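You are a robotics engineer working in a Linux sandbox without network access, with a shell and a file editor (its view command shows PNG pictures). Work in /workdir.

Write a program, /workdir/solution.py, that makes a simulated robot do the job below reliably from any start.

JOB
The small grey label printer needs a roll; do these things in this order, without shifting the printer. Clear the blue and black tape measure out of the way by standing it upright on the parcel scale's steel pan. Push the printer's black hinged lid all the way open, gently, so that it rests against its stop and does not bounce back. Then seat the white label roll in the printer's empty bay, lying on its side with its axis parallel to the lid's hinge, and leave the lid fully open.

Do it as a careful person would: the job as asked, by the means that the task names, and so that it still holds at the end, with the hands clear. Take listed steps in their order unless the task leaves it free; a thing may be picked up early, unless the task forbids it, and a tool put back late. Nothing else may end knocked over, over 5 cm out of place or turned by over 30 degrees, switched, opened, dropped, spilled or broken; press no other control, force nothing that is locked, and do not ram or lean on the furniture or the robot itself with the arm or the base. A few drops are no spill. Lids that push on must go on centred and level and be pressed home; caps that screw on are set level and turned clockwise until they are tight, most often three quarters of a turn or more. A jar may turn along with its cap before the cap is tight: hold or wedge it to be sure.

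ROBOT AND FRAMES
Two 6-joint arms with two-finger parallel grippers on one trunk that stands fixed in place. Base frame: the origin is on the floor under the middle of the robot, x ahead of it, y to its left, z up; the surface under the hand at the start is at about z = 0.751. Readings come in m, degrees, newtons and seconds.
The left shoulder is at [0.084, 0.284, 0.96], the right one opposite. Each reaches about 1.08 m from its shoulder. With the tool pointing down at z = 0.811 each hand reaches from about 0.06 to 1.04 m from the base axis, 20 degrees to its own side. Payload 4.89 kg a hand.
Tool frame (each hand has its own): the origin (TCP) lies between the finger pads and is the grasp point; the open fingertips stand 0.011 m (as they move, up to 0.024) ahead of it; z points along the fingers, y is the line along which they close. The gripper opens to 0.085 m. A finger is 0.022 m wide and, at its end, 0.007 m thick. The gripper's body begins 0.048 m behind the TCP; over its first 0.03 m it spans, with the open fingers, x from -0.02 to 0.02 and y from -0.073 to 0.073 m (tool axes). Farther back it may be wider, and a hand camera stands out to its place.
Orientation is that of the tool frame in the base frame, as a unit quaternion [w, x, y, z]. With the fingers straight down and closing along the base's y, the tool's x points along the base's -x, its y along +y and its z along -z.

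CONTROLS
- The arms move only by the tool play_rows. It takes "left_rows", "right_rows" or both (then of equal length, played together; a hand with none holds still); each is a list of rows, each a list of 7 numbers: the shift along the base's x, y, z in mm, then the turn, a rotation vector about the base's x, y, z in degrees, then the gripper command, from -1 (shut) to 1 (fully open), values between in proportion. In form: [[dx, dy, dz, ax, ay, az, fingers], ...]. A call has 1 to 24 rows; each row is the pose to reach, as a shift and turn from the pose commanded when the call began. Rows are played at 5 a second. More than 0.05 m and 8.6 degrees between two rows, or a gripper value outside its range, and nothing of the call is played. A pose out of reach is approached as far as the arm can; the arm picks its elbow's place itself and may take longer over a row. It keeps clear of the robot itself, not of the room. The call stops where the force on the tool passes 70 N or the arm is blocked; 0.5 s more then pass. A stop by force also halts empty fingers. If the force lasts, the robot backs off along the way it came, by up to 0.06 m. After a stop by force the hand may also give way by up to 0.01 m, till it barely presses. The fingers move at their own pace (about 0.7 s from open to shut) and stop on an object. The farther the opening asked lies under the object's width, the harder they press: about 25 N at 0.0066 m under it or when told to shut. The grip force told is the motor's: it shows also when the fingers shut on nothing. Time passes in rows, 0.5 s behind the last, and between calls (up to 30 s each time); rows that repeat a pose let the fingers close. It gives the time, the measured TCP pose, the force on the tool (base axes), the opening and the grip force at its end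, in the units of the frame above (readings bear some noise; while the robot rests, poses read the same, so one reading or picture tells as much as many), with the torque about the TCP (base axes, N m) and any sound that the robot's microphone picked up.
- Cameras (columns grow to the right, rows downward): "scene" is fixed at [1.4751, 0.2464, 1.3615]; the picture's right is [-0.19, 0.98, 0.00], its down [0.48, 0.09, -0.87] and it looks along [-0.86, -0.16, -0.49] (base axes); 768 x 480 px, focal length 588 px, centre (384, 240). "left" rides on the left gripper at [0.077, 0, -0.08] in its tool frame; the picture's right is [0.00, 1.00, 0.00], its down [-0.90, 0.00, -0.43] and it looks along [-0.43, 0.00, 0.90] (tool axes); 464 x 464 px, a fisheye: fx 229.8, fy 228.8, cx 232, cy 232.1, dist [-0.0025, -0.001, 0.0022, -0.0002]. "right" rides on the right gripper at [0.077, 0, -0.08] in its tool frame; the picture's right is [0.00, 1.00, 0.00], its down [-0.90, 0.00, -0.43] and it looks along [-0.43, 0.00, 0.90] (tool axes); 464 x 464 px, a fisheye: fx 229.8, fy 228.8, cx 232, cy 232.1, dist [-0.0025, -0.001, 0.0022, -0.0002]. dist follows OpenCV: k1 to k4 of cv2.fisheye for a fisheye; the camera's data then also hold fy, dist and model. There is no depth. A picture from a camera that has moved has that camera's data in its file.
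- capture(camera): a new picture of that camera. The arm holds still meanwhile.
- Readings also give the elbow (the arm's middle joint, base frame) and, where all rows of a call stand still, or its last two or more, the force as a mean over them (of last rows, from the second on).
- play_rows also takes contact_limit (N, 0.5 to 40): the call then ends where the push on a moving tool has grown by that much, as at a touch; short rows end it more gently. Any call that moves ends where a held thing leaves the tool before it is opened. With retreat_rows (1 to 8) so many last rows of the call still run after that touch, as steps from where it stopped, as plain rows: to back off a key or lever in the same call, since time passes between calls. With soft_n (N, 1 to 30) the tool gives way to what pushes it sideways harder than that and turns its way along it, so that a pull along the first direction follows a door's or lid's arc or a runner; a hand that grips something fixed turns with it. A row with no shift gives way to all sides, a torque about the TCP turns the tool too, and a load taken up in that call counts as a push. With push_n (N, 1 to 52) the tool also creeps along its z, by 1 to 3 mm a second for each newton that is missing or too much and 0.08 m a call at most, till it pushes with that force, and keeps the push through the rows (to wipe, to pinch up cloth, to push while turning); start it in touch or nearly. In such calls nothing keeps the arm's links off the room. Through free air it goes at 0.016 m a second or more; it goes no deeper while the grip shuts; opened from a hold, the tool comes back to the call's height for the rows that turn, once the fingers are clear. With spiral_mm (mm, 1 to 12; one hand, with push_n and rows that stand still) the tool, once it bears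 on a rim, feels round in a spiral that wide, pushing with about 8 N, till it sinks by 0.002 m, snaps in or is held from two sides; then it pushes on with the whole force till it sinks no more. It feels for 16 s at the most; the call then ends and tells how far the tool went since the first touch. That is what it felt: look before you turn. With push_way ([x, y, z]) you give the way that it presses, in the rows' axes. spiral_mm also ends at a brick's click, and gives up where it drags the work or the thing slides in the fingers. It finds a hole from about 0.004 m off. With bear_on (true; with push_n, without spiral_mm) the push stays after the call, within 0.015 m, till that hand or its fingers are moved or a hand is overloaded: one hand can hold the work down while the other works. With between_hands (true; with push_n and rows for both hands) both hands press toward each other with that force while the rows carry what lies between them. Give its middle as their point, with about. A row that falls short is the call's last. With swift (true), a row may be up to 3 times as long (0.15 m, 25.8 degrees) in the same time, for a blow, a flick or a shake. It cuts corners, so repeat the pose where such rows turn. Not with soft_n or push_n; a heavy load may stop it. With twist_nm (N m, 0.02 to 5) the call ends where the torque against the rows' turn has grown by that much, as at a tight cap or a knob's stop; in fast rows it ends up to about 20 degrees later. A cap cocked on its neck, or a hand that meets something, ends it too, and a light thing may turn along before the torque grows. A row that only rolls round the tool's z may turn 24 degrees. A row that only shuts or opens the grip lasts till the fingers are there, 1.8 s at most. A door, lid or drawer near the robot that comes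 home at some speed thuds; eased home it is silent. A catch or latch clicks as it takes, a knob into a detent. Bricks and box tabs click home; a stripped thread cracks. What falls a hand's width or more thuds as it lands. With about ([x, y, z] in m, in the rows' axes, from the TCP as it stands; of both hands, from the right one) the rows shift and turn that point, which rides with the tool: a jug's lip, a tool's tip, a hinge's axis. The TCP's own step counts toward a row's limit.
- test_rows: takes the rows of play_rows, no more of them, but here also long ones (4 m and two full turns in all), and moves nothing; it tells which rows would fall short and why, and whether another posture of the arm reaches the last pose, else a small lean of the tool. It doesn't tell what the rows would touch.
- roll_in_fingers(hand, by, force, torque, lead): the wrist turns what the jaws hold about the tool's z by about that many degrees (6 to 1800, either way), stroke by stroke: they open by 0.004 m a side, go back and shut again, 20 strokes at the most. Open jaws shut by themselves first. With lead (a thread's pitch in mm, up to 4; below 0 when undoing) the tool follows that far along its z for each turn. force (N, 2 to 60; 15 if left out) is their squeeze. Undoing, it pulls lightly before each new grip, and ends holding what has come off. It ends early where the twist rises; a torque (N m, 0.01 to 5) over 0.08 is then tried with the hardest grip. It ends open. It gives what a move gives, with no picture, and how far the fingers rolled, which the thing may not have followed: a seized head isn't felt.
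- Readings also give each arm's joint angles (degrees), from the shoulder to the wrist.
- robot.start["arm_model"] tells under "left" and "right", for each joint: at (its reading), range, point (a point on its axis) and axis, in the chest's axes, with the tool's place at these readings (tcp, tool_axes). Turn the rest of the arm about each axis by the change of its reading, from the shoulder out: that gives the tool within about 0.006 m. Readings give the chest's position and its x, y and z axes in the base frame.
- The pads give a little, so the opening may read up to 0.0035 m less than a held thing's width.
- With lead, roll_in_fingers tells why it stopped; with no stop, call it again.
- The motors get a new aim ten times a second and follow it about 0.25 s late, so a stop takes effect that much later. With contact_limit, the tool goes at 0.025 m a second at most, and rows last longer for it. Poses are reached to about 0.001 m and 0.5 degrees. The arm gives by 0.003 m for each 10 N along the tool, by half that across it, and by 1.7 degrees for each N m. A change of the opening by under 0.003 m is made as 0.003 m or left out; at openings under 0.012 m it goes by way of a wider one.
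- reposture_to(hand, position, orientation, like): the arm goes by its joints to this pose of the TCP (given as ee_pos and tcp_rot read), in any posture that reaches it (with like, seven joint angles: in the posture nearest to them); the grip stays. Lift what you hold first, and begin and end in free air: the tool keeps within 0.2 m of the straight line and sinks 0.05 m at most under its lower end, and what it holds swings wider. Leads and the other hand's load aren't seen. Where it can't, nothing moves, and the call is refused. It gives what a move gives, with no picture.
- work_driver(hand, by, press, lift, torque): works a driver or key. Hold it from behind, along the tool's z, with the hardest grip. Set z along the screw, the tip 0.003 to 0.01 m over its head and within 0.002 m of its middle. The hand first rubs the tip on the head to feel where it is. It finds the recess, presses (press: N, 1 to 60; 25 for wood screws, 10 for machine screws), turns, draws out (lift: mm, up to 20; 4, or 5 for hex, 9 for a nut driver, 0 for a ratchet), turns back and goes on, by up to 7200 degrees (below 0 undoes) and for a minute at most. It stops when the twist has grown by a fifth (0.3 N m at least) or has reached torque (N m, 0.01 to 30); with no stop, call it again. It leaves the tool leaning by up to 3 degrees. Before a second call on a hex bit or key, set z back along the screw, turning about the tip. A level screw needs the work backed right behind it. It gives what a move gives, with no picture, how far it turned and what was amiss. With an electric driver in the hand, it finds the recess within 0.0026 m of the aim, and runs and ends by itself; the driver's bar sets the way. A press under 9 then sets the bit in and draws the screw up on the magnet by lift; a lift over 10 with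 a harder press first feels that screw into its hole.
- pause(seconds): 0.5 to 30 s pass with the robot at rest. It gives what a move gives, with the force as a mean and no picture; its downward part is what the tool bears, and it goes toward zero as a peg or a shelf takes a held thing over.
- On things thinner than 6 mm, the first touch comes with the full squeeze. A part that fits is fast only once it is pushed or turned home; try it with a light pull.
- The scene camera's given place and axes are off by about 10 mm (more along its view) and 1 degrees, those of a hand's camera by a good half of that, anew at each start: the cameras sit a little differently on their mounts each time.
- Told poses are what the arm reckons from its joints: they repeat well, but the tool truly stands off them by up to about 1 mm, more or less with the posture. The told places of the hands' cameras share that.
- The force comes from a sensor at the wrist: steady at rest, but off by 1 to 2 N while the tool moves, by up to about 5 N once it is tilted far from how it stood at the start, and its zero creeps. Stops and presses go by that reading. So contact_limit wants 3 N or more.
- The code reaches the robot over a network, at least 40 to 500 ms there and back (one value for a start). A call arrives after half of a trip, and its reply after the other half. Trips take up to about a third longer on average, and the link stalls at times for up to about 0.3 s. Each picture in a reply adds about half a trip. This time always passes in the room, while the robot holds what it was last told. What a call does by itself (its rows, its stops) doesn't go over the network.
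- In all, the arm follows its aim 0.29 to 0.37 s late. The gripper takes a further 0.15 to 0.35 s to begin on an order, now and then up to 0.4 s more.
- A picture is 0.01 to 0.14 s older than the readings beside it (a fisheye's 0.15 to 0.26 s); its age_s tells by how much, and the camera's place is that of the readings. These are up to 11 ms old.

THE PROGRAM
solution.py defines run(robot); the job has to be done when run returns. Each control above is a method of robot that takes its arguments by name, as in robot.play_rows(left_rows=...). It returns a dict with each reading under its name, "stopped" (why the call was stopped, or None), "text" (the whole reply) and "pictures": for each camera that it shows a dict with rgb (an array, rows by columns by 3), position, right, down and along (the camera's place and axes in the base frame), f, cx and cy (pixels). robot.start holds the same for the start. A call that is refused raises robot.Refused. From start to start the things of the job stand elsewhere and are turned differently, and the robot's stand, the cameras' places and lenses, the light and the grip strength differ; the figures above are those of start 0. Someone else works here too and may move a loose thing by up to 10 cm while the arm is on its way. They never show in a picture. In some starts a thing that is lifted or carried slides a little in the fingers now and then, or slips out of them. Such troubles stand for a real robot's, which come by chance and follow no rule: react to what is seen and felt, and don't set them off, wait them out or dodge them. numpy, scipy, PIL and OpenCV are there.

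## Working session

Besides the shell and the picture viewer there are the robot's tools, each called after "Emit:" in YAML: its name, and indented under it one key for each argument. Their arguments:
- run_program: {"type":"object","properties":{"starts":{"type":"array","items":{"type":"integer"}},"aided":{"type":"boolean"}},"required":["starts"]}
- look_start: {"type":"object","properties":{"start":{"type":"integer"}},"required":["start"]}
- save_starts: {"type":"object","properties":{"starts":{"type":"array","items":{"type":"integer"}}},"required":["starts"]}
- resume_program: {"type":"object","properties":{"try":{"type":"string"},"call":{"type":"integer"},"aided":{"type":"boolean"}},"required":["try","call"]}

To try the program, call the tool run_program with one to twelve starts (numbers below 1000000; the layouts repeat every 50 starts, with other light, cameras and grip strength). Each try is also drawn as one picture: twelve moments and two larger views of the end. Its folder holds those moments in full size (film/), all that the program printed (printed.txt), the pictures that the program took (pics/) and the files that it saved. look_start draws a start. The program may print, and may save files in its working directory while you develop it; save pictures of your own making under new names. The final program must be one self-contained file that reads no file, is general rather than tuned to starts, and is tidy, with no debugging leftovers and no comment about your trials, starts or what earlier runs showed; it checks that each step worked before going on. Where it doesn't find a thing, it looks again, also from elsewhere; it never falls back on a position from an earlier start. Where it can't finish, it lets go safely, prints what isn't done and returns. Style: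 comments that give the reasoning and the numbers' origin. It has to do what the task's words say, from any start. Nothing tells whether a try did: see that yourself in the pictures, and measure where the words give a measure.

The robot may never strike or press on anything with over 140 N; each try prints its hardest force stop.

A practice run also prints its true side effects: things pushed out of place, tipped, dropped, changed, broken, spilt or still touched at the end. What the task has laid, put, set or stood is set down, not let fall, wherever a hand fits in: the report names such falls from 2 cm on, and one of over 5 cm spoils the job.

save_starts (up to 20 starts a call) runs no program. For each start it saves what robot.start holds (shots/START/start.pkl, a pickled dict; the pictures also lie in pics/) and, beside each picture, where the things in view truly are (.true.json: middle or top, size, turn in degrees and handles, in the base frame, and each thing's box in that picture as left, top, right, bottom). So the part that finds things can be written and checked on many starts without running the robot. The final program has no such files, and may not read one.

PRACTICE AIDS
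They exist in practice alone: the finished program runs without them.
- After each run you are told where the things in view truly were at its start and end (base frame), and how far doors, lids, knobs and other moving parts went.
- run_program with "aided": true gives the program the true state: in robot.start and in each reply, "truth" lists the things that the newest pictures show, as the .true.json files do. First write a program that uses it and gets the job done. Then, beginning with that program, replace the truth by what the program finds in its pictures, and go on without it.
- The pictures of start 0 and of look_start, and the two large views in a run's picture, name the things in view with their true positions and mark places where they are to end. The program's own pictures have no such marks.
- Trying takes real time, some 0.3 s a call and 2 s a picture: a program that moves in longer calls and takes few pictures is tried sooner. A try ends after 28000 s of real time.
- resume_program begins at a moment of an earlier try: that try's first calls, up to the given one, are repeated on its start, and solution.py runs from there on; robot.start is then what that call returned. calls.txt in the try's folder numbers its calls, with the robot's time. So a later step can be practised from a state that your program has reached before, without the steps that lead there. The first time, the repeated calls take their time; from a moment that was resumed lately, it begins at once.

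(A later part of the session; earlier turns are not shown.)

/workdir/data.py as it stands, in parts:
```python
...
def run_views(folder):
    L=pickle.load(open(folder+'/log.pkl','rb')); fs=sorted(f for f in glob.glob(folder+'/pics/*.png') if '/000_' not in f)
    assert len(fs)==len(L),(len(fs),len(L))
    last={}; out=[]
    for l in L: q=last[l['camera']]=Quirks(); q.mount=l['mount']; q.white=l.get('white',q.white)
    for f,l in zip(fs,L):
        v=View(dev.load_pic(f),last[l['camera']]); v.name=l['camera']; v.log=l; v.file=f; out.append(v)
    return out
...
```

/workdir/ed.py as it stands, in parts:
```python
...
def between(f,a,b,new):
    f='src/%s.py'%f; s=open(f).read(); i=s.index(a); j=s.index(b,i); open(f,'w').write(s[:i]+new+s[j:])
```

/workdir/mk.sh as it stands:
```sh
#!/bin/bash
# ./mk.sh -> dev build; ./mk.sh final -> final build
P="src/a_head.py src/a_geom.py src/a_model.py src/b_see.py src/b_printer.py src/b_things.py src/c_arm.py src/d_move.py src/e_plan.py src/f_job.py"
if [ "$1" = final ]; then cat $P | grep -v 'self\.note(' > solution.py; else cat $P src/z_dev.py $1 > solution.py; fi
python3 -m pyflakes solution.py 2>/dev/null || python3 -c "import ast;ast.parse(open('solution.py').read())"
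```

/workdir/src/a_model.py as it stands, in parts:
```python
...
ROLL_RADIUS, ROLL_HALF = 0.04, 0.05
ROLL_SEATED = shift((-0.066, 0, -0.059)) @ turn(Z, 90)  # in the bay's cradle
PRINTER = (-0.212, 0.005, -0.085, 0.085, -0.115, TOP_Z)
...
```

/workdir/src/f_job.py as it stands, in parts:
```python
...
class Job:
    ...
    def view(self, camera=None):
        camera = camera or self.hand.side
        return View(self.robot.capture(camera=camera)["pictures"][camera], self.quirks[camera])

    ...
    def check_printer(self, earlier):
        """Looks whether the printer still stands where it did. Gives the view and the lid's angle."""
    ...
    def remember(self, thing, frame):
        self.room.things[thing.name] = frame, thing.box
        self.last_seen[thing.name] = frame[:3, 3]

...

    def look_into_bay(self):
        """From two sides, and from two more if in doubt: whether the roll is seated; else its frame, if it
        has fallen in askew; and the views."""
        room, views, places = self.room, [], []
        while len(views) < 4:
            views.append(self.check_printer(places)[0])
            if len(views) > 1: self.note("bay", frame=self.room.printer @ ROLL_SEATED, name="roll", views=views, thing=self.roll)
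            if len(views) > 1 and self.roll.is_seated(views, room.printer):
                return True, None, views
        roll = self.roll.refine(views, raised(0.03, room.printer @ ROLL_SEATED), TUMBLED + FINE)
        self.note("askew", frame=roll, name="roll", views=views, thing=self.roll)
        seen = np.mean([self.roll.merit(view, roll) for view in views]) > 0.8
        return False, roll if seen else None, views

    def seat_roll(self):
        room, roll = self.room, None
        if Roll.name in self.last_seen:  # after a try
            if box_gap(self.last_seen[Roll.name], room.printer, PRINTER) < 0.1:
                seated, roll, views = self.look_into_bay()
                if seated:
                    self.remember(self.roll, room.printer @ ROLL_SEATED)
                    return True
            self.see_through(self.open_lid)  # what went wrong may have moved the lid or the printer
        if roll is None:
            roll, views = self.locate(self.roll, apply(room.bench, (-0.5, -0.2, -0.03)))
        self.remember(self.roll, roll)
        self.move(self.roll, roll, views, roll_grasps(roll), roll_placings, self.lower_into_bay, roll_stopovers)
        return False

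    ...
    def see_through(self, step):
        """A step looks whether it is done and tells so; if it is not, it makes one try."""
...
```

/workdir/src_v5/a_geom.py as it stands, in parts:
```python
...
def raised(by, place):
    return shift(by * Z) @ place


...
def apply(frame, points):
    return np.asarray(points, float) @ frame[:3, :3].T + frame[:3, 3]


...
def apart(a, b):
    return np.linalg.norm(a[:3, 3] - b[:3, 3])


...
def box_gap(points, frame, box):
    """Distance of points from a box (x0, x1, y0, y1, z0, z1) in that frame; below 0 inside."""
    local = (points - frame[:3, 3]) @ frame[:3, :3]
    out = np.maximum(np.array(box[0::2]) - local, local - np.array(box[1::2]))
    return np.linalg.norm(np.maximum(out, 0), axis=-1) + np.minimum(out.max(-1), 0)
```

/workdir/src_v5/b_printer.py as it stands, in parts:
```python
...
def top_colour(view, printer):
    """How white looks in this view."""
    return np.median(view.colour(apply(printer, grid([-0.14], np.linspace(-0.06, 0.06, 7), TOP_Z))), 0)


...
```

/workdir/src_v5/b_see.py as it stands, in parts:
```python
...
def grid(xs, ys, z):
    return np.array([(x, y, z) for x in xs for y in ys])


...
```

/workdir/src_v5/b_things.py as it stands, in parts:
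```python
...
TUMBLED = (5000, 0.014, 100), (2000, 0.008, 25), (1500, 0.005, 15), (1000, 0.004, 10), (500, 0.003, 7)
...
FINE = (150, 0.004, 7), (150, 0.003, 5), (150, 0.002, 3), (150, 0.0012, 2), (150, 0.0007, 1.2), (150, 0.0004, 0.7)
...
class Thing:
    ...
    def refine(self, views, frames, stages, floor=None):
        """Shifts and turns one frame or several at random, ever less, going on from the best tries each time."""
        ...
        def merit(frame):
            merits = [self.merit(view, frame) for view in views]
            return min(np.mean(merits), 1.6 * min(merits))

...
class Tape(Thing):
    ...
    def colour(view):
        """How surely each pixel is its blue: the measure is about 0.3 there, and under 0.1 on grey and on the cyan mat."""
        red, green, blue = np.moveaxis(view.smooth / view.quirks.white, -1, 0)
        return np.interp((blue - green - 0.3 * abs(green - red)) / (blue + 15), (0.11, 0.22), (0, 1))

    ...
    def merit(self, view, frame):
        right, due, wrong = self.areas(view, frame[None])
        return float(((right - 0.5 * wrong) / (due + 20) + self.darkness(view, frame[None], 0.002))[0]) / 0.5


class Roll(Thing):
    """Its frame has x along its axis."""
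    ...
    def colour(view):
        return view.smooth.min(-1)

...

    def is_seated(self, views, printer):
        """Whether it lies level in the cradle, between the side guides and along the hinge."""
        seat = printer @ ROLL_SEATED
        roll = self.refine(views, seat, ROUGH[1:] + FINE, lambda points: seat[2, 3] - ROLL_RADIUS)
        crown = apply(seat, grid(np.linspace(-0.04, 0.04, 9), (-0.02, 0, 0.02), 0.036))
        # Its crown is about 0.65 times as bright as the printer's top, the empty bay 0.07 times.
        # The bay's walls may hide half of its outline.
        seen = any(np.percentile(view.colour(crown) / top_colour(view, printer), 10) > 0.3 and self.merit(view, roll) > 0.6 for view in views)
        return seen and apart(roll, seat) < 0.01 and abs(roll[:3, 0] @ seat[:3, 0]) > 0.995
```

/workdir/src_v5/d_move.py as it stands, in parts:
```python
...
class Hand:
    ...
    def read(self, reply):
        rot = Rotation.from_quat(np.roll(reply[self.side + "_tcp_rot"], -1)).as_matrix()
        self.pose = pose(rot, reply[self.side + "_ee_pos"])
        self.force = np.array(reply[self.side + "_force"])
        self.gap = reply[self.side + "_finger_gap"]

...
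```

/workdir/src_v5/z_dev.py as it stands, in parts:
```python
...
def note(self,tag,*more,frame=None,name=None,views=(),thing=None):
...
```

```bash
cd /workdir && cat src/c_arm.py src/d_move.py
```

```text
# ---------------------------------------------------------------- the arm's shape and reach

# Balls (x, y, z, radius; tool frame) that cover the open gripper, and then its camera and the last wrist link.
GRIPPER_BALLS = ([(x, y, 0.005, 0.0065) for x in (-0.005, 0.005) for y in (-0.046, 0.046)]
                 + [(0, y, z, r) for y in (-0.052, 0.052) for z, r in ((-0.014, 0.012), (-0.045, 0.024), (-0.075, 0.024))]
                 + [(0, 0, -0.07, 0.03)])
HAND_BALLS = np.array(GRIPPER_BALLS + [(0.085, 0, -0.095, 0.026), (-0.04, 0, -0.105, 0.034)]
                      + [(0, 0, z, 0.043) for z in (-0.11, -0.15, -0.19, -0.23, -0.26)])


class Arm:
    """Closed-form kinematics of one arm, in the elbow-up posture that it starts in.

    Three parallel joints swing in an upright plane that the first joint aims; the wrist stands
    out sideways from that plane. All lengths and signs are read from the robot's arm model.
    """

    def __init__(self, start, side):
        model = start["arm_model"][side]
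        used = [0, 1, 3, 4, 5, 6]  # the third entry is a dummy joint
        point = np.array(model["point"])[used] + start["chest position"]
        axis = np.array(model["axis"])[used]
        across = axis[1]
        self.limits = np.array(model["range"])[used]
        self.base = point[0]
        self.sense = np.sign(axis[0, 2])  # the two arms are mirror images
        self.out = (point - self.base) @ across
        flat = point - np.outer(self.out, across)
        self.upper, self.fore = np.linalg.norm(np.diff(flat[1:4], axis=0), axis=1)
        self.wrist = abs((point[5] - point[4]) @ axis[4])
        self.hand = abs((np.array(model["tcp"]) + start["chest position"] - point[4]) @ axis[5])

    def _plane(self, tcp, tool_z):
        """Heading of the arm's plane, its normal, and the direction of the middle wrist link."""
        centre = tcp - self.hand * tool_z - self.base
        span = np.maximum(np.hypot(centre[:, 0], centre[:, 1]), abs(self.out[4]) + 1e-6)
        heading = np.arctan2(centre[:, 1], centre[:, 0]) - np.arcsin(self.out[4] / span)
        across = np.stack([-np.sin(heading), np.cos(heading), 0 * heading], -1)
        return centre, heading, across, unit(np.cross(tool_z, across))

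    def solve(self, poses):
        """For tool poses: joint angles, degrees left to the nearest limit, and covering balls."""
        poses = np.asarray(poses).reshape(-1, 4, 4)
        tool_x, tool_y, tool_z, tcp = (poses[:, :3, k] for k in range(4))
        centre, heading, across, link = self._plane(tcp, tool_z)
        ahead = np.cross(across, Z)
        inner = centre - self.wrist * link
        r, h = (inner * ahead).sum(-1), inner[:, 2]
        cos_elbow = (r * r + h * h - self.upper ** 2 - self.fore ** 2) / (2 * self.upper * self.fore)
        bend = np.arccos(np.clip(cos_elbow, -1, 1))
        lean = np.arctan2(r, h) - np.arctan2(self.fore * np.sin(bend), self.upper + self.fore * np.cos(bend))
        q = np.degrees(np.stack([
            self.sense * heading, lean, bend,
            lean + bend + np.arctan2(link[:, 2], (link * ahead).sum(-1)),
            np.arccos(np.clip(self.sense * (tool_z * across).sum(-1), -1, 1)),
            self.sense * np.arctan2((tool_y * link).sum(-1), -(tool_x * link).sum(-1))], -1))
        spare = np.minimum(q - self.limits[:, 0], self.limits[:, 1] - q).min(-1)
        # The wrist is singular where the tool lies along the plane's normal: keep 20 degrees off.
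        spare = np.minimum(spare, np.minimum(q[:, 4], 180 - q[:, 4]) - 20)
        spare = np.minimum(spare, q[:, 3] - 20)  # below that the hand folds back under the forearm
        spare = np.where(np.hypot(centre[:, 0], centre[:, 1]) > 0.22, spare, -90)

        elbow = self.base + self.upper * (np.sin(lean)[:, None] * ahead + np.cos(lean)[:, None] * Z)
        wrist2 = self.base + inner
        wrist1 = wrist2 + (self.out[3] - self.out[4]) * across
        outward = -np.sign(self.out[4]) * across
        balls = [(self.base + t * (elbow - self.base) + self.out[1] * across, 0.062) for t in np.linspace(0, 1, 7)]
        balls += [(elbow + t * (wrist1 - elbow), 0.039) for t in np.linspace(0, 1, 21)]
        balls += [(elbow - 0.02 * outward, 0.06), (wrist1 + 0.02 * outward, 0.045), ((wrist1 + wrist2) / 2, 0.042), (wrist2 - 0.02 * link, 0.045),
                  (wrist2 + 0.04 * link, 0.042)]
        hand = np.einsum("nij,kj->nki", poses[:, :3, :3], HAND_BALLS[:, :3]) + tcp[:, None]
        centres = np.concatenate([hand, np.stack([c for c, _ in balls], 1)], 1)
        return q, spare, centres, np.r_[HAND_BALLS[:, 3], [radius for _, radius in balls]]

    def sweep(self, a, b, step=0.04):
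        """Poses from a to b: the TCP goes straight and the last joint never passes its end stop."""
        rolls = self.solve([a, b])[0][:, 5] * self.sense
        t = np.linspace(0, 1, 121)[:, None]
        tcp = a[:3, 3] + t * (b[:3, 3] - a[:3, 3])
        tool_z = unit(a[:3, 2] + t * (b[:3, 2] - a[:3, 2]))
        way = self.rolled(tcp, tool_z, rolls[0] + t[:, 0] * (rolls[1] - rolls[0]))
        turns = Rotation.from_matrix(way[1:, :3, :3] @ way[:-1, :3, :3].transpose(0, 2, 1)).magnitude()
        effort = np.cumsum(np.maximum(np.degrees(turns) / 6.0, np.linalg.norm(np.diff(tcp, axis=0), axis=1) / step))
        marks = np.linspace(0, effort[-1], int(effort[-1]) + 2)[1:-1]
        return list(way[np.searchsorted(effort, marks) + 1]) + [b]

    def rolled(self, tcp, tool_z, roll):
        """Tool poses from their places, directions and last joint angles."""
        link = self._plane(tcp, tool_z)[3]
        roll = np.radians(roll)[:, None]
        tool_x = -np.cos(roll) * link - np.sin(roll) * np.cross(tool_z, link)
        out = np.tile(np.eye(4), (len(tcp), 1, 1))
        out[:, :3] = np.stack([tool_x, np.cross(tool_z, tool_x), tool_z, tcp], -1)
        return out


# ---------------------------------------------------------------- moving

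OPEN, SHUT = 1.0, -1.0
JAW = 0.085  # full opening
SAG = 0.025  # about the height at which a load is carried over things


class Failed(Exception):
    """Something did not work this time."""


class Stuck(Exception):
    """The job cannot be finished."""


def first(choices, what):
    for choice in choices:
        return choice
    raise Failed("the arm has no room or reach to " + what)


def jaws(width):
    """Gripper command for that opening."""
    return float(np.clip(2 * width / JAW - 1, SHUT, OPEN))


class Hand:
    """One arm with its gripper. The room tells what it has to keep clear of."""

    def __init__(self, robot, side, room):
        self.robot, self.side, self.room = robot, side, room
        self.arm = Arm(robot.start, side)
        self.other = None
        self.grip = OPEN
        self.load = None  # what it carries: middle (tool frame), radius, width between the fingers
        self.read(robot.start)
        self.aim = self.pose  # the commanded pose, from which rows count

    def read(self, reply):
        rot = Rotation.from_quat(np.roll(reply[self.side + "_tcp_rot"], -1)).as_matrix()
        self.pose = pose(rot, reply[self.side + "_ee_pos"])
        self.force = np.array(reply[self.side + "_force"])
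        self.gap = reply[self.side + "_finger_gap"]

    def holds(self):
        return self.load is not None and abs(self.gap - self.load[2]) < 0.006

    def play(self, poses, grip=None, **options):
        """Goes through these poses; returns why it was stopped, or None."""
        self.grip = self.grip if grip is None else grip
        for begin in range(0, len(poses), 24):
            part = poses[begin:begin + 24]
            rows = [[*(1000 * (p[:3, 3] - self.aim[:3, 3])), *turn_between(self.aim, p), self.grip] for p in part]
            reply = self.robot.play_rows(**{self.side + "_rows": np.round(rows, 3).tolist()}, **options)
            self.read(reply)
            # A row out of reach is cut short without a stop being told, so compare for oneself.
            stopped = reply["stopped"] or ("it fell short" if apart(self.pose, part[-1]) > 0.015 else None)
            self.aim = self.pose if stopped else part[-1]
            if self.load and not self.holds():
                raise Failed("the load has slipped out of the fingers")
            if stopped:
                return stopped
        return None

    def set_grip(self, grip):
        self.load = None
        self.play([self.aim] * 4, grip)

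    def feel(self):
        """The force at rest, which is much steadier than that read in motion."""
        self.read(self.robot.pause(seconds=0.5))
        return self.force

    def go(self, goal, step=0.02, **options):
        """Straight to the goal, so far a row."""
        return self.play(line(self.aim, goal, step), **options)

    def touch(self, goal, step, limit=3):
        """Straight toward the goal until something is in the way; tells whether something was.

        The force reading wavers in motion, so a touch counts only when a second try gets no farther.
        """
        for attempt in range(8):
            before = self.pose
            if not self.go(goal, min(step, 0.001) if attempt else step, contact_limit=limit + 0.5 * (attempt > 0)):
                return False
            if attempt and apart(self.pose, before) < 0.0015:
                break
        return True

    def room_left(self, poses, touching=()):
        """For each pose, the least distance to anything in the room; below 0 also when out of reach.

        The gripper may come near the things named in touching.
        """
        poses = np.asarray(poses).reshape(-1, 4, 4)
        _, spare, centres, radii = self.arm.solve(poses)
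        left = (spare - 4) * 0.002  # a degree of joint travel counts like 2 mm of room
        for name, frame, box in self.room.obstacles():
            skip = len(GRIPPER_BALLS) if name in touching else 0
            left = np.minimum(left, (box_gap(centres[:, skip:], frame, box) - radii[skip:]).min(1))
        if self.load:
            left = np.minimum(left, self.room.clearance(placed(poses, self.load[0][None])[:, 0]) - self.load[1])
        _, _, others, other_radii = self.other.arm.solve(self.other.pose)
        between = np.linalg.norm(centres[:, ::2, None] - others[0, ::2], axis=-1) - radii[::2, None] - other_radii[::2]
        return np.minimum(left, between.min((1, 2)) - 0.03)

    def ranked(self, options, touching=(), least=0.002, start=None):
        """The options that leave that much room, the best first, each as its cost, poses and note."""
        options = list(options)
        if not options:
            return []
        dislikes, poses, notes = zip(*options)
        poses = np.array(poses)
        room = self.room_left(poses, touching).reshape(poses.shape[:2]).min(1)
        rolls = self.arm.solve(poses)[0][:, 5].reshape(poses.shape[:2])
        rolling = abs(np.diff(rolls, prepend=self.arm.solve(self.aim if start is None else start)[0][0, 5])).sum(1)
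        cost = np.array(dislikes) + 0.05 * np.exp((least - room) / 0.01) + 2e-5 * rolling
        return [(cost[k], poses[k], notes[k]) for k in np.argsort(cost) if room[k] >= least and abs(rolls[k]).max() < 165]

    def route(self, start, goal):
        """A clear way, or None. Two via poses are bent away from what is in the way."""
        needed = min(0.02, *(self.room_left([start, goal]) - 0.004))
        rolls = self.arm.solve([start, goal])[0][:, 5] * self.arm.sense
        t = np.array([[0.25], [0.75]])
        vias = np.c_[start[:3, 3] + t * (goal - start)[:3, 3], start[:3, 2] + t * (goal - start)[:3, 2], rolls[0] + t * (rolls[1] - rolls[0])]
        spread = np.array([0.08, 0.08, 0.08, 0.2, 0.2, 0.0, 25.0])  # of a via's place, direction and roll

        def rate(trial):
            stops = [start, *self.arm.rolled(trial[:, :3], unit(trial[:, 3:6]), trial[:, 6]), goal]
            way = [p for a, b in zip(stops, stops[1:]) for p in self.arm.sweep(a, b)]
            left = self.room_left(way)
            return 0.04 * len(way) + 10 * np.maximum(0.04 - left, 0).sum() + 100 * max(needed - left.min(), 0), way, left.min()

        best = rate(vias)
        dice = np.random.default_rng(0)
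        for attempt in range(600):
            if best[2] > 0.035 or (attempt > 120 and best[2] >= needed):
                break
            trial = vias + dice.normal(size=vias.shape) * spread * dice.uniform(0.2, 1.2) * (dice.random(vias.shape) < 0.5)
            rated = rate(trial)
            if rated[0] < best[0]:
                vias, best = trial, rated
        return best[1] if best[2] >= needed else None

    def travel(self, goals, grip=None):
        """To the first of the goals that there is a way to. It leads through free air, so nothing should stop it."""
        way = first(filter(None, (self.route(self.aim, goal) for goal in goals)), "get there")
        stopped = self.play([*way, way[-1], way[-1]], grip)
        if stopped:
            raise Failed("the %s arm did not get through: %s" % (self.side, stopped))
        self.aim = self.pose  # at rest in free air the two agree; this clears what earlier stops left unknown

    def low_way(self, goal):
        """A way for the load: if there is room, straight and just clear of things, so that it has not far to fall."""
        way = np.array([self.aim, *self.arm.sweep(self.aim, goal, 0.03)])
        middles = placed(way, self.load[0][None])
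        heights = self.room.bench[2, 3] + np.arange(-0.05, 0.3, 0.004)
        clear = self.room.clearance(middles * (1, 1, 0) + heights[:, None] * Z) > self.load[1] + 0.01
        span = np.linalg.norm(middles[..., :2] - middles[:, 0, :2], axis=-1)
        way[:, 2, 3] += (heights[clear.argmax(1)] - span).max(1) - middles[:, 0, 2]  # slopes of 45 degrees at most
        stops = [self.aim, *way, goal]
        if self.room_left(way).min() > min(0.008, self.room_left([way[0], goal]).min() - 0.002) > -0.004:
            return [p for a, b in zip(stops, stops[1:]) for p in line(a, b, 0.045)]
        return line(self.aim, way[0]) + first(filter(None, [self.route(way[0], goal)]), "carry its load")

    def carry(self, goal):
        """Takes the load to the goal, or over it. A load that has slid down in the fingers is felt
        when it meets something, before it is dragged, and is carried higher from there on."""
        for _ in range(4):
            if not self.play([*self.low_way(goal), goal, goal], contact_limit=5):
                self.aim = self.pose
                return
            self.other.robot.job.note("SAG")  # self.note(
            self.go(raised(SAG, self.aim), 0.01)
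            goal = raised(SAG, goal)
            self.load[0][:] -= SAG * self.aim[2, :3]
        raise Failed("the load keeps meeting something")
```

```bash
cd /workdir && cat src/e_plan.py src/z_dev.py; cat ed.py mkdrop.py t66.py t60.py brief.py
```

```text
# ---------------------------------------------------------------- ways to take hold
# Each generator yields (dislike, poses, note). The dislike is counted against the room, in metres,
# that the poses leave round the arm; the note tells the caller what was chosen.

DOWN = turn(Y, 180)  # fingers down, closing along y
HAND_EYE = (0.077, 0, -0.08)
FINGERTIP_HALF = 0.011
FULCRUM = RIB_U - 0.0175  # safely on the white top, with the finger still beside the rib
ROCKS = 14, 20  # degrees of rocking over it: these lift the rib by 4 and 6 mm, and the catch lets go at 3
# The bay is too narrow for the gripper's links, so the roll is let go half-way in and slides the rest
# of the way into its cradle. With the fingertips 15 mm past its middle, it may slide a little unharmed.
ROLL_PAST, ROLL_RELEASE = 0.015, (-0.062, 0, -0.0023)


def tip(opening):
    """How far the fingertips stand ahead of the TCP: they swing on links 57 mm long."""
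    return np.sqrt(0.0571 ** 2 - (opening / 2 - 0.005) ** 2) - 0.0325


def slant(tool):
    """0 with the fingers straight down, 1 with them level."""
    return 1 + tool[2, 2]


def viewpoints(target, distance, earlier):
    """Poses from which the hand camera sees the target clear of the fingers: the more upright,
    and the less like the earlier poses, the better."""
    def traits(look):
        return np.r_[0.3 * look[:3, 0], 0.6 * look[:3, 2], 1.2 * unit(apply(look, HAND_EYE) - target)]

    known = [traits(look) for look in earlier]
    leans = [np.eye(4)] + [turn(apply(turn(Z, way), X), lean) for lean in (12, 24, 36) for way in range(0, 360, 30)]
    for lean, yaw in itertools.product(leans, range(0, 360, 30)):
        look = shift(target) @ lean @ turn(Z, yaw) @ DOWN @ shift((0.25 * distance - 0.06, 0, -distance))
        new = np.linalg.norm(traits(look) - known, axis=1).min() if known else 0
        yield 0.05 * slant(look) - 0.04 * min(new, 1.2), [look], None


def tape_grasps(tape):
    """By its two flat faces, the hand leaning freely in their plane; where that fails, across its rim.

    A tilt out of that plane, which only long reaches need, tips it over its foot's edge into
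    line with the pads. The note is the hold: the tool's pose in its frame, and the width.
    """
    for flip, lean in itertools.product((0, 180), range(-180, 180, 5)):
        hold = turn(Y, lean) @ shift(0.008 * Z) @ turn(Z, flip) @ DOWN
        for tilt in range(-18, 19, 3) if tape[2, 2] > 0.99 and abs(lean) <= 40 else [0]:
            grasp = tape @ about((0, -0.014 * np.sign(tilt), 0.008 - TAPE_FOOT), turn(X, tilt)) @ hold
            eased = about(grasp[:3, 3], turn(tape[:3, 0], 5 * np.sign(tilt))) @ grasp
            yield 0.001 * abs(tilt) + 0.02 * slant(grasp), [eased @ shift(-0.055 * Z), grasp, raised(0.025, eased)], (hold, TAPE_THICK)
    spans = shift((-0.001, 0, -0.005)), turn(Y, 90)  # from end to end; from foot to top
    for span, flip, lean, back in itertools.product(spans, (90, 270), range(-180, 180, 8), (0.009, 0.016)):
        hold = span @ turn(X, lean) @ shift(back * Z) @ turn(Z, flip) @ DOWN
        for tilt in range(-16, 17, 8) if slant(tape @ hold) < 0.5 else ():
            grasp = tape @ hold @ about((back + 0.004) * Z, turn(X, tilt))
            yield 0.09 + 2 * back + 0.002 * abs(tilt), [grasp @ shift(-0.055 * Z), grasp, raised(0.025, grasp)], (hold, TAPE_ACROSS)


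def pan_spots(pan, hold, rests):
    """The tape measure's frames well inside the pan, facing any way, and the poses that set it down so."""
    for rest, yaw in itertools.product(rests, range(0, 360, 20)):
        middle = pan @ turn(Z, yaw) @ shift(Tape.height(rest) * Z) @ rest
        for x, y in itertools.product(np.linspace(-0.09, 0.09, 5), np.linspace(-0.05, 0.05, 3)):
            tape = shift(pan[:3, :2] @ (x, y)) @ middle
            down = tape @ hold
            if slant(down) < 0.85:
                yield tape, [raised(0.03, down), down, down @ shift(-0.07 * Z)]


def tape_placings(hand, hold):
    """Upright, the nearer the pan's middle the better."""
    for tape, poses in pan_spots(hand.room.pan, hold, Tape.rests[:1]):
        yield 0.1 * np.hypot(*(tape - hand.room.pan)[:2, 3]) + 0.02 * slant(poses[1]), poses, tape


def tape_stopovers(hand, hold):
    """On a side, so that the next hold can stand it up: near the arm, and with its top toward
    the free room between the shoulder and the printer."""
    free = (hand.arm.base + hand.room.printer[:3, 3]) / 2
    for tape, poses in pan_spots(hand.room.pan, hold, Tape.rests[1:]):
        far = np.hypot(*(tape[:3, 3] - hand.arm.base)[:2])
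        off = np.arccos(unit(tape[:2, 2]) @ unit((free - tape[:3, 3])[:2]))
        yield far + 0.15 * off + 0.02 * slant(poses[1]), poses, tape


def roll_grasps(roll):
    """Across the roll, the fingertips just past its middle. If it leans, as when it has fallen askew
    into the bay, the very tips may also take its upper end."""
    frames = [roll @ turn(Z, end) @ turn(X, spin) for end in (0, 180) for spin in range(0, 360, 5)]
    for (along, past, flip), lean in itertools.product(((0, ROLL_PAST, 0), (0.036, 0.006, 0), (0.036, 0.006, 180)), range(-84, 85, 6)):
        hold = shift(along * X) @ turn(Y, lean) @ DOWN @ shift((past - tip(2 * ROLL_RADIUS)) * Z) @ turn(Z, flip)
        for grasp in [frame @ hold for frame in frames if not along or frame[2, 0] > 0.3]:
            if slant(grasp) < 0.6:
                poses = [grasp @ shift(-0.07 * Z), grasp, raised(0.03, grasp)]
                yield 0.06 * slant(grasp) + 0.0006 * abs(lean) + 3 * along, poses, (hold, 2 * ROLL_RADIUS)


def roll_placings(hand, hold):
    """As deep into the bay as the gripper fits, which needs a square hold on the roll's middle.

    The hand leans to the front, away from the open lid, and lines the roll up before it is over the bay.
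    """
    printer = hand.room.printer
    for way in (90, -90) if slant(hold) < 0.05 and abs(hold[0, 3]) < 0.01 else ():
        seat = printer @ shift(ROLL_RELEASE) @ turn(Y, -13) @ turn(Z, way) @ hold
        before, above = (shift(back * printer[:3, 0]) @ raised(0.09, seat) for back in (-0.11, -0.012))
        yield 0, [before, seat, above], printer @ ROLL_SEATED


def roll_stopovers(hand, hold):
    """On its side on the free mat before the printer and the scale."""
    for v, yaw in itertools.product((-0.3, -0.2, -0.1), range(0, 360, 20)):
        roll = hand.room.bench @ shift((-0.55, v, ROLL_RADIUS - HINGE_UP)) @ turn(Z, yaw)
        down = roll @ hold
        yield 0.06 * slant(down), [raised(0.035, down), down, down @ shift(-0.08 * Z)], roll


def rocked(printer, pinch, angle):
    return printer @ about((FULCRUM, 0, TOP_Z + 0.009), turn(Y, -angle)) @ inverse(printer) @ pinch


def rib_levers(printer):
    """The rib pinched by its ends, one fingertip's front corner resting on the white top before the lid.

    Rocking over that corner prises the lid up against the printer's own body. A plain pull would
    lift the printer where the catch holds more than the printer's 14 N.
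    """
    stances = (8, 4, 0), (8, 8, 0), (8, 12, 0), (8, 15, 0), (8, 18, 0.5), (10, 21, 1), (12, 24, 1), (14, 27, 1)
    for side, (yaw, tilt, lean) in itertools.product((1, -1), stances):
        attitude = turn(X, side * lean) @ turn(Z, side * yaw) @ turn(Y, -tilt) @ DOWN
        corner = apply(attitude, (FINGERTIP_HALF, side * 0.032, tip(RIB_LENGTH) + 0.001))
        u = FULCRUM - corner[0]
        for flip in (0, 180):
            pinch = printer @ shift((u, side * (u - RIB_U) * np.tan(np.radians(yaw)), TOP_Z - corner[2])) @ attitude @ turn(Z, flip)
            far = rocked(printer, pinch, ROCKS[-1])
            yield 0.0008 * abs(tilt - 12) + 0.004 * (yaw - 8), [raised(0.025, pinch), pinch, far, raised(0.025, far)], None


def lid_hook(printer, side, flip, low, high, angle, inward):
    """The open gripper astride the lid's side, a corner of the lower fingertip under the lid and so
    far in from its edge. As the lid rises the hand leans over, swings round to the front, and rolls
    to lay the finger flat against the lid and to keep the upper finger off it.

    low and high are its yaw and lean with the lid half open and upright.
    """
    yaw = np.interp(angle, (45, 90), (low[0], high[0]))
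    lean = np.interp(angle, (5, 15, 45, 90), (48, low[1], low[1], high[1]))
    roll = np.interp(angle, (10, 40, 90), (35, 0, -20))
    attitude = turn(Z, -side * yaw) @ turn(X, side * lean) @ turn(Z, side * roll) @ DOWN
    corner = np.array([FINGERTIP_HALF, -side * JAW / 2, tip(JAW)])
    at = apply(turn(Y, angle), (-0.110, side * (inward - LID_HALF), -TOP_Z))
    return printer @ shift(at) @ attitude @ shift(-corner) @ turn(Z, flip)


def lid_sweeps(printer):
    """From either side. The more squarely from the side, the deeper the corner gets into the gap;
    the flatter the finger, the less it wedges the printer aside."""
    highs = (60, 45), (75, 50), (82, 58), (85, 66)
    for side, flip, yaw, lean, high in itertools.product((1, -1), (0, 180), range(45, 71, 5), (48, 54, 60), highs):
        hook = functools.partial(lid_hook, printer, side, flip, (yaw, lean), high)
        poses = [raised(0.035, hook(0, -0.012)), hook(0, 0), hook(15, 0.003), hook(50, 0.012), hook(103, 0.012), hook(95, 0.012) @ shift(-0.05 * Z)]
        yield 0.0005 * (yaw - lean) + 0.0002 * abs(high[0] - 75), poses, hook


import pickle
np.set_printoptions(precision=4,suppress=True,linewidth=200)
LM={'bench lamp switch':(-0.4355,0.238),'print button':(-0.175,0.045),'printer switch':(-0.175,-0.045)}
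def true_frame(T,far=True):
    a=[(0,0)]; b=[T['printer lid']['pivot'][:2]]
    for k,v in LM.items():
        if k in T and (far or 'print' in k): a.append(v); b.append(T[k]['centre'][:2])
    a=np.array(a);b=np.array(b); A=(a-a.mean(0))@[1,1j];B=(b-b.mean(0))@[1,1j]
    y=np.angle((B*A.conj()).sum()); F=np.eye(4); F[:2,:2]=[[np.cos(y),-np.sin(y)],[np.sin(y),np.cos(y)]]
    F[:2,3]=b.mean(0)-F[:2,:2]@a.mean(0); F[2,3]=T['printer lid']['pivot'][2]
    return F
def say(*a): print(*a,file=open('notes.txt','a'))
class Spy:
    def __init__(s,robot):
        s.r=robot; s.start=robot.start; s.Refused=robot.Refused; s.T={}; s.log=[]; s.calls=[]; s.F=None; s.n=0; s.see(robot.start)
    def see(s,r):
        for t in r.get('truth') or []: s.T[t['name']]=t
        if s.F is None and 'printer lid' in s.T and 'print button' in s.T: s.F=true_frame(s.T); s.p0=np.array(s.T['printer lid']['pivot']); s.c0=np.array(s.T['print button']['centre'])
    def __getattr__(s,name):
        def call(**k):
            r=getattr(s.r,name)(**k); s.n+=1; s.see(r)
            s.calls.append((s.n,name,k,{a:b for a,b in r.items() if a!='pictures'}))
            if name=='capture':
                j=s.job; q=j.quirks[k['camera']]; s.log.append(dict(n=s.n,camera=k['camera'],truth=dict(s.T),printer=j.room.printer,bench=j.room.bench,pan=j.room.pan,mount=q.mount.copy(),white=q.white,hand=j.hand.pose,F=s.F,things=dict(j.room.things)))
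            else:
                x=[l for l in r['text'].split('\n') if l and not l.startswith(('left','right','chest','time','truth'))]
                if (x or r['stopped']) and not ('contact_limit' in k and 'heard' not in r['text'] and 'as was asked' in str(r['stopped'])): say('   #%d'%s.n,str(x).replace('; the commanded pose is now the measured one','')[:250])
            return r
        return call
def note(self,tag,*more,frame=None,name=None,views=(),thing=None):
    s=self.robot; h=self.hand; F=self.room.printer; out=['#%d %.0fs %s'%(s.n,s.calls[-1][3].get('time_s',0) if s.calls else 0,tag)]
    if name:
        t=s.T.get({'roll':'label roll'}.get(name,name)); m=180 if name=='roll' else 360
        if frame is None: out+=['NONE']
        else:
            out+=[name[:4],'at',apply(inverse(F),frame[:3,3]).round(3),'up',frame[2,:3].round(),'merit',np.round([thing.merit(v,frame) for v in views],2)]
            if t: D=inverse(shift(t.get('top',t.get('centre')))@turn(Z,t['yaw']))@frame; out+=['err',(D[:3,3]*1000).round(1),round((np.degrees(np.arctan2(D[1,0],D[0,0]))+m/2)%m-m/2,1),'tilt',t.get('tilt')]
    elif tag in('first','survey','check'):
        if s.F is not None: D=inverse(true_frame(s.T,False) if tag=='check' else s.F)@F; out+=['err at rib',((apply(D,(-0.11,0,0))-(-0.11,0,0))*1000).round(1),np.degrees(D[1,0]).round(2),'lid',s.T['printer lid']['now']]
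    else:
        if 'printer lid' in s.T and s.F is not None: t=s.T['printer lid']; out+=['lid',t['now'],((t['pivot']-s.p0)*1000).round(0),((s.T['print button']['centre']-s.c0)*1000).round(0)]
        if F is not None: out+=['F',(h.force@F[:3,:3]).round(1),'gap',h.gap]
    say(*out,*[np.round(m,4) for m in more])
Job.note=note
def run(robot):
    spy=Spy(robot); job=spy.job=Job(spy)
    try: job.run()
    finally: pickle.dump(spy.log,open('log.pkl','wb')); pickle.dump(spy.calls,open('calls.pkl','wb'))
def sub(f,a,b,n=1):
    f='src/%s.py'%f; s=open(f).read(); assert s.count(a)>=1,(f,a); open(f,'w').write(s.replace(a,b) if n==0 else s.replace(a,b,n))
def between(f,a,b,new):
    f='src/%s.py'%f; s=open(f).read(); i=s.index(a); j=s.index(b,i); open(f,'w').write(s[:i]+new+s[j:])
import sys,os
run,call,U,V,yaw=sys.argv[1:6]
open('/tmp/body.py','w').write('''
def body(job,hand,room,spy):
    job.stop_felt=job.lid_touched=True
    real=job.lower_into_bay
    def lower(seat,above):
        job.lower_into_bay=real
        goal=shift(room.printer[:3,:2]@(%s+0.074,%s))@about(above[:3,3],turn(Z,%s))@above
        hand.go(goal); say('drop at',apply(inverse(room.printer)@hand.pose,hand.load[0]))
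        hand.play([hand.aim]*4,OPEN); raise Failed('dropped')
    job.lower_into_bay=lower
    hand.holds=lambda: hand.grip<0 and Hand.holds(hand)
    try: job.see_through(job.seat_roll)
    except Stuck as e: print('stuck',e)
    job.note('end')
TRIES=7
'''%(U,V,yaw))
os.system('python3 mkresume.py %s %s /tmp/body.py'%(run,call))
from data import *
from multiprocessing import Pool
R=Roll()
def one(run):
    try: V=run_views(run)
    except Exception: return []
    N=[int(l.split()[0][1:]) for l in open(run+'/notes.txt') if ' check ' in l]; G={0:[],1:[],2:[]}; out=[]
    for n in N:
        v=[v for v in V if v.log['n']<=n][-1]; T=v.log['truth']; F=v.log['printer']; S=F@ROLL_SEATED
        d=np.linalg.norm(T['label roll']['centre']-S[:3,3]) if 'label roll' in T else 1
        if T['printer lid']['now']>90: G[1 if d<0.012 else 2 if d<0.06 else 0].append(v)
    for k,vs in G.items():
        if not vs: continue
        vs=vs[:3]; S=vs[0].log['printer']@ROLL_SEATED
        m=lambda f:np.mean([R.merit(v,f) for v in vs])
        f=R.refine(vs,raised(0.03,S),TUMBLED+FINE); g=max(m(S@shift(x*X)) for x in np.linspace(-0.008,0.008,9)); g2=R.refine(vs,S,FINE,lambda p:S[2,3]-ROLL_RADIUS)
        out.append((k,m(f),g,m(g2),m(g2)/m(f),apart(f,S),apart(g2,S)))
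    return out
if __name__=='__main__':
    with Pool(2) as p: O=sum(p.map(one,[r for r in sorted(glob.glob('runs/02[2-9]*')+glob.glob('runs/03*')) if os.path.exists(r+'/notes.txt')]),[])
    for s in (0,1,2):
        A=np.array([o[1:] for o in O if o[0]==s]); print(s,len(A)); print(np.percentile(A,[0,5,25,50,75,95,100],axis=0).round(3).T)
from data import *
from multiprocessing import Pool
R=Roll()
def one(run):
    try: V=run_views(run)
    except Exception: return []
    N=[int(l.split()[0][1:]) for l in open(run+'/notes.txt') if ' check ' in l]; G={0:[],1:[]}
    for n in N:
        v=[v for v in V if v.log['n']<=n][-1]; T=v.log['truth']; F=v.log['printer']; S=F@ROLL_SEATED
        if T['printer lid']['now']>90: G[int('label roll' in T and np.linalg.norm(T['label roll']['centre']-S[:3,3])<0.012)].append(v)
    return [(k,bool(R.is_seated(vs[:2],vs[0].log['printer'])),run) for k,vs in G.items() if vs]
if __name__=='__main__':
    with Pool(2) as p: O=sum(p.map(one,[r for r in sorted(glob.glob('runs/02[2-9]*')+glob.glob('runs/03*')) if os.path.exists(r+'/notes.txt')]),[])
    print(len(O),[o for o in O if o[0]!=o[1]])
import sys,glob,re,numpy as np
def nums(s): return [float(x) for x in re.findall(r'-?\d+\.?\d*',s)]
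for f in sorted(glob.glob('runs/%s*/notes.txt'%sys.argv[1]),key=lambda f:nums(f)):
    out=[]; extra=[]
    for l in open(f):
        w=l.split(); 
        if l.startswith('   #'):
            if 'held thing' in l: out.append(w[0]+'DROP')
            elif 'heard: click' not in l: extra.append(l.strip()[:160])
            continue
        tag=w[2]
        if tag=='TROUBLE': extra.append(w[0]+' '+l.split('TROUBLE')[1].split(' lid ')[0].strip())
        elif 'NONE' in l: out.append(w[0]+tag[:4]+'0')
        elif tag in('pan','found','near') and 'err' in l:
            e=nums(l.split('err')[1].split('tilt')[0]); 
            if np.hypot(*e[:2])>(10 if tag=='pan' else 3) or abs(e[3])>6: out.append('%s%s err%s'%(w[0],tag,np.round(e).astype(int).tolist()))
        elif tag=='down': out.append('down%.0f'%(1000*float(w[-1])))
        elif tag=='touch': out.append('tilt%.0f'%float(w[-1]))
        elif tag=='let': out.append('ajar%s/%sN'%(w[5],w[-1]))
        elif tag=='probe': out.append('p%.1f'%(1000*float(w[-1])))
        elif tag=='SAG': out.append(w[0]+'SAG')
        elif tag=='entry': out.append('in%.1f'%(1000*nums(l.split('gap')[1])[1]))
        elif tag=='arc' and w[3]!='None': extra.append(l[:90])
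        elif tag=='stop': out.append('stop'+w[-1])
        elif tag=='seat': out.append('seat%.0f'%(1000*float(w[-1])))
        elif tag=='bay': out.append('bay'+l.split('merit ')[1].split(']')[0].replace('  ',' ')+']')
        elif tag=='end': out.append('END %s %s'%(w[1],re.sub(r'[ .]+',' ',l.split('lid')[1].split('F')[0]) if 'lid' in l else ''))
    print(f.split('/')[1][9:],*out[:24]); 
    for e in extra[:8]: print('     ',e)
```

```bash
cd /workdir && cat > /tmp/e.py <<'EOF'
from ed import *
s=open('src/b_things.py').read()
i=s.index('    def is_seated(')
open('src/b_things.py','w').write(s[:i]+'''    def in_bay(self, views, printer):
        """Whether it lies level in the cradle, along the hinge; and its frame, if it is in the bay at all."""
        seat = printer @ ROLL_SEATED
        level = self.refine(views, seat, FINE, lambda points: seat[2, 3] - ROLL_RADIUS)
        askew = self.refine(views, raised(0.03, seat), TUMBLED + FINE)
        level_merit, askew_merit = (np.mean([self.merit(view, frame) for view in views]) for frame in (level, askew))
        if level_merit < max(0.65 * askew_merit, 0.5):  # the bay's walls may hide half of a seated roll's outline
            # In an empty bay the free fit wanders off onto the printer's white top.
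            return False, askew if askew_merit > 0.8 and apart(askew, seat) < 0.045 else None
        # Its crown is about 0.65 times as bright as the printer's top, the empty bay 0.07 times.
        crown = apply(seat, grid(np.linspace(-0.04, 0.04, 9), (-0.02, 0, 0.02), 0.036))
        white = any(np.percentile(view.colour(crown) / top_colour(view, printer), 10) > 0.25 for view in views)
        seated = white and apart(level, seat) < 0.01 and abs(level[:3, 0] @ seat[:3, 0]) > 0.99
        return seated, seat if seated else None
''')
between('f_job','    def look_into_bay(self):','        if roll is None:\n','''    def look_into_bay(self):
        """From three sides: whether the roll is seated; its frame, if it is in the bay at all; and the views."""
        places = []
        views = [self.check_printer(places)[0] for _ in range(3)]
        seated, roll = self.roll.in_bay(views, self.room.printer)
        self.note("bay", seated, frame=roll, name="roll", views=views, thing=self.roll)
        return seated, roll, views

    def seat_roll(self):
        room, roll = self.room, None
        if Roll.name in self.last_seen:  # after a try
            if box_gap(self.last_seen[Roll.name], room.printer, PRINTER) < 0.1:
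                seated, roll, views = self.look_into_bay()
                if seated:
                    self.remember(self.roll, roll)
                    return True
            self.see_through(self.open_lid)  # what went wrong may have moved the lid or the printer
''')
EOF
python3 /tmp/e.py 2>&1 || (cp /tmp/e.py ./e_tmp.py && python3 e_tmp.py; rm e_tmp.py); ./mk.sh; cat data.py | head -30
cat > t67.py <<'EOF'
from data import *
from multiprocessing import Pool
R=Roll()
def one(run):
    try: V=run_views(run)
    except Exception: return []
    N=[int(l.split()[0][1:]) for l in open(run+'/notes.txt') if ' check ' in l]; G={0:[],1:[],2:[]}; out=[]
    for n in N:
        v=[v for v in V if v.log['n']<=n][-1]; T=v.log['truth']; F=v.log['printer']; S=F@ROLL_SEATED
        d=np.linalg.norm(T['label roll']['centre']-S[:3,3]) if 'label roll' in T else 1
        if T['printer lid']['now']>90: G[1 if d<0.012 else 2 if d<0.06 else 0].append(v)
    for k,vs in G.items():
        if not vs: continue
        s,f=R.in_bay(vs[:3],vs[0].log['printer'])
        out.append((k,1 if s else 0 if f is None else 2,len(vs[:3]),run))
    return out
if __name__=='__main__':
    import collections
    with Pool(2) as p: O=sum(p.map(one,[r for r in sorted(glob.glob('runs/02[2-9]*')+glob.glob('runs/03*')) if os.path.exists(r+'/notes.txt')]),[])
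    print(collections.Counter(o[:3] for o in O)); print([o for o in O if o[0]!=o[1]])
EOF
time timeout 570 python3 t67.py
```

```text
from off import *
import os
def run_views(folder):
    L=pickle.load(open(folder+'/log.pkl','rb')); fs=sorted(f for f in glob.glob(folder+'/pics/*.png') if '/000_' not in f)
    assert len(fs)==len(L),(len(fs),len(L))
    last={}; out=[]
    for l in L: q=last[l['camera']]=Quirks(); q.mount=l['mount']; q.white=l.get('white',q.white)
    for f,l in zip(fs,L):
        v=View(dev.load_pic(f),last[l['camera']]); v.name=l['camera']; v.log=l; v.file=f; out.append(v)
    return out
def tpose(t): return shift(t.get('top',t.get('centre')))@turn(Z,t['yaw'])
def vortho(v,F,a,b,res):
    A,B=np.meshgrid(np.arange(*a,res),np.arange(*b,res)[::-1]); P=apply(F,np.stack([A,B,0*A],-1))
    uv=v.project(P).astype(np.float32); return cv2.remap(v.rgb[:,:,::-1].copy(),uv[...,0],uv[...,1],cv2.INTER_CUBIC).clip(0,255)
Counter({(0, 0, 1): 57, (1, 1, 3): 49, (1, 1, 2): 10, (2, 2, 3): 3, (0, 0, 3): 2})
[]
real	0m57.427s
user	1m43.368s
sys	0m8.392s
```

```bash
cd /workdir && grep -n "in_bay\|is_seated" src/[a-f]_*.py; cat mkresume.py; python3 mkdrop.py 034_start120 85 -0.115 -0.031 5
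```

```text
src/b_things.py:188:    def in_bay(self, views, printer):
src/f_job.py:353:        seated, roll = self.roll.in_bay(views, self.room.printer)
import pickle,sys,os,numpy as np,dev
run,call,body=sys.argv[1],int(sys.argv[2]),sys.argv[3]
L=[l for l in pickle.load(open('runs/%s/log.pkl'%run,'rb')) if l['n']<=call][-1]
st=dev.start(int(run.split('start')[1])%50)
D=dict(L=L,arm_model=st['arm_model'])
open('/tmp/res.py','w').write('''
D=pickle.loads(%r)
def run(robot):
    robot.start.setdefault('arm_model',D['arm_model']); L=D['L']
    spy=Spy(robot); spy.T={**L['truth'],**spy.T}; spy.F=L['F']; spy.p0=np.array(L['truth']['printer lid']['pivot']); spy.c0=np.array(L['truth']['print button']['centre'])
    job=spy.job=Job(spy); room=job.room
    job.hand=job.hands[L['camera']=='right']; q=job.quirks[L['camera']]; q.mount=L['mount']; q.white=L['white']
    room.printer,room.bench,room.pan,room.things=L['printer'],L['bench'],L['pan'],L['things']
    try: body(job,job.hand,room,spy)
    finally: pickle.dump(spy.log,open('log.pkl','wb')); pickle.dump(spy.calls,open('calls.pkl','wb'))
'''%pickle.dumps(D)+open(body).read())
os.system('./mk.sh /tmp/res.py')
```

Emit:
resume_program:
  try: "034_start120"
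  call: 84
  aided: true

```text
start 120: the program crashed; ended at 301 s after 25 calls; force stops 0; side effects: none; picture: runs/038_start120/film.png
truly, at the start (base frame, m): tape measure middle [0.887, 0.256, 0.917], turned -84.0 degrees; scale platter top [0.828, -0.011, 0.82], turned 6.0 degrees; printer lid middle [0.886, 0.256, 0.878], turned to -0.0 degrees (shut 0.0, open 100.0); label roll middle [0.422, -0.167, 0.799], turned -1.0 degrees; bench lamp switch middle [0.49, 0.453, 1.153], turned to 8.0 degrees (shut -8.0, open 8.0); daylight lamp box middle [0.599, -0.317, 0.872], turned -84.0 degrees; short carton flap middle [0.855, -0.346, 1.056], turned to 120.0 degrees (shut 0.0, open 120.0); cleaning rag middle [0.378, 0.325, 0.761], its own corners [[0.234, 0.356, 0.76], [0.236, 0.354, 0.762], [0.488, 0.415, 0.762], [0.488, 0.417, 0.76]], 52% lying open; print button middle [0.768, 0.289, 0.886], slid to -0.0 (shut 0.0, open 0.003); daylight lamp box middle [0.611, -0.451, 0.872], turned -79.0 degrees; printer switch middle [0.778, 0.2, 0.887], turned to -8.0 degrees (shut -8.0, open 8.0)
truly, at the end (base frame, m): tape measure middle [0.822, -0.015, 0.854], turned -132.0 degrees; scale platter top [0.828, -0.011, 0.82], turned 6.0 degrees; printer lid middle [0.958, 0.264, 0.938], turned to 99.5 degrees (shut 0.0, open 100.0); label roll middle [0.879, 0.25, 0.845], turned 87.0 degrees; printer switch middle [0.778, 0.199, 0.887], turned to -8.0 degrees (shut -8.0, open 8.0); print button middle [0.768, 0.288, 0.886], slid to -0.0 (shut 0.0, open 0.003); label printer middle [0.804, 0.247, 0.823], turned -84.0 degrees; label printer cord middle [0.829, 0.4, 0.77]; label printer plug middle [0.803, 0.486, 0.832], turned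 6.0 degrees; parcel scale middle [0.831, -0.04, 0.791], turned 6.0 degrees; long carton flap middle [0.735, -0.625, 1.061], turned to 120.0 degrees (shut 0.0, open 120.0); daylight lamp box middle [0.611, -0.451, 0.872], turned -79.0 degrees; daylight lamp box middle [0.628, -0.585, 0.872], turned -88.0 degrees; long carton flap middle [1.109, -0.123, 1.007], turned to -0.2 degrees (shut 0.0, open 120.0); daylight lamp box middle [0.599, -0.317, 0.872], turned -84.0 degrees
truly, parts that move: printer lid turns from 0 (shut) to 100 (open) degrees: -0 at the start, -0 to 100 on the way, 99.5 at the end; bench lamp switch turns from -8 (shut) to 8 (open) degrees: 8 at the start, 8 to 8 on the way, 8 at the end; short carton flap turns from 0 (shut) to 120 (open) degrees: 120 at the start, 120 to 120 on the way, 120 at the end; print button slides from 0 (shut) to 3 (open) mm: -0 at the start, -0 to -0 on the way, -0 at the end; printer switch turns from -8 (shut) to 8 (open) degrees: -8 at the start, -8 to -8 on the way, -8 at the end; long carton flap turns from 0 (shut) to 120 (open) degrees: 120 at the start, 120 to 120 on the way, 120 at the end; long carton flap turns from 0 (shut) to 120 (open) degrees: 120 at the start, 120 to 120 on the way, 120 at the end; long carton flap turns from 0 (shut) to 120 (open) degrees: -0.2 at the start, -0.2 to -0.2 on the way, -0.2 at the end
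Traceback (most recent call last):
  File "solution.py", line 1496, in run
    try: body(job,job.hand,room,spy)
         ~~~~^^^^^^^^^^^^^^^^^^^^^^^
  File "solution.py", line 1509, in body
    try: job.see_through(job.seat_roll)
         ~~~~~~~~~~~~~~~^^^^^^^^^^^^^^^
  File "solution.py", line 1412, in see_through
    if step():
       ~~~~^^
  File "solution.py", line 1386, in seat_roll
    seated, roll, views = self.look_into_bay()
                          ~~~~~~~~~~~~~~~~~~^^
  File "solution.py", line 1379, in look_into_bay
    self.note("bay", seated, frame=roll, name="roll", views=views, thing=self.roll)
    ~~~~~~~~~^^^^^^^^^^^^^^^^^^^^^^^^^^^^^^^^^^^^^^^^^^^^^^^^^^^^^^^^^^^^^^^^^^^^^^
  File "solution.py", line 1482, in note
    say(*out,*[np.round(m,4) for m in more])
               ~~~~~~~~^^^^^
numpy._core._exceptions._UFuncOutputCastingError: Cannot cast ufunc 'multiply' output from dtype('float64') to dtype('bool') with casting rule 'same_kind'
```

```bash
cd /workdir && sed -i 's/self.note("bay", seated,/self.note("bay", int(seated),/' src/f_job.py && python3 mkdrop.py 034_start120 85 -0.115 -0.031 5
```

```text
(no output)
```

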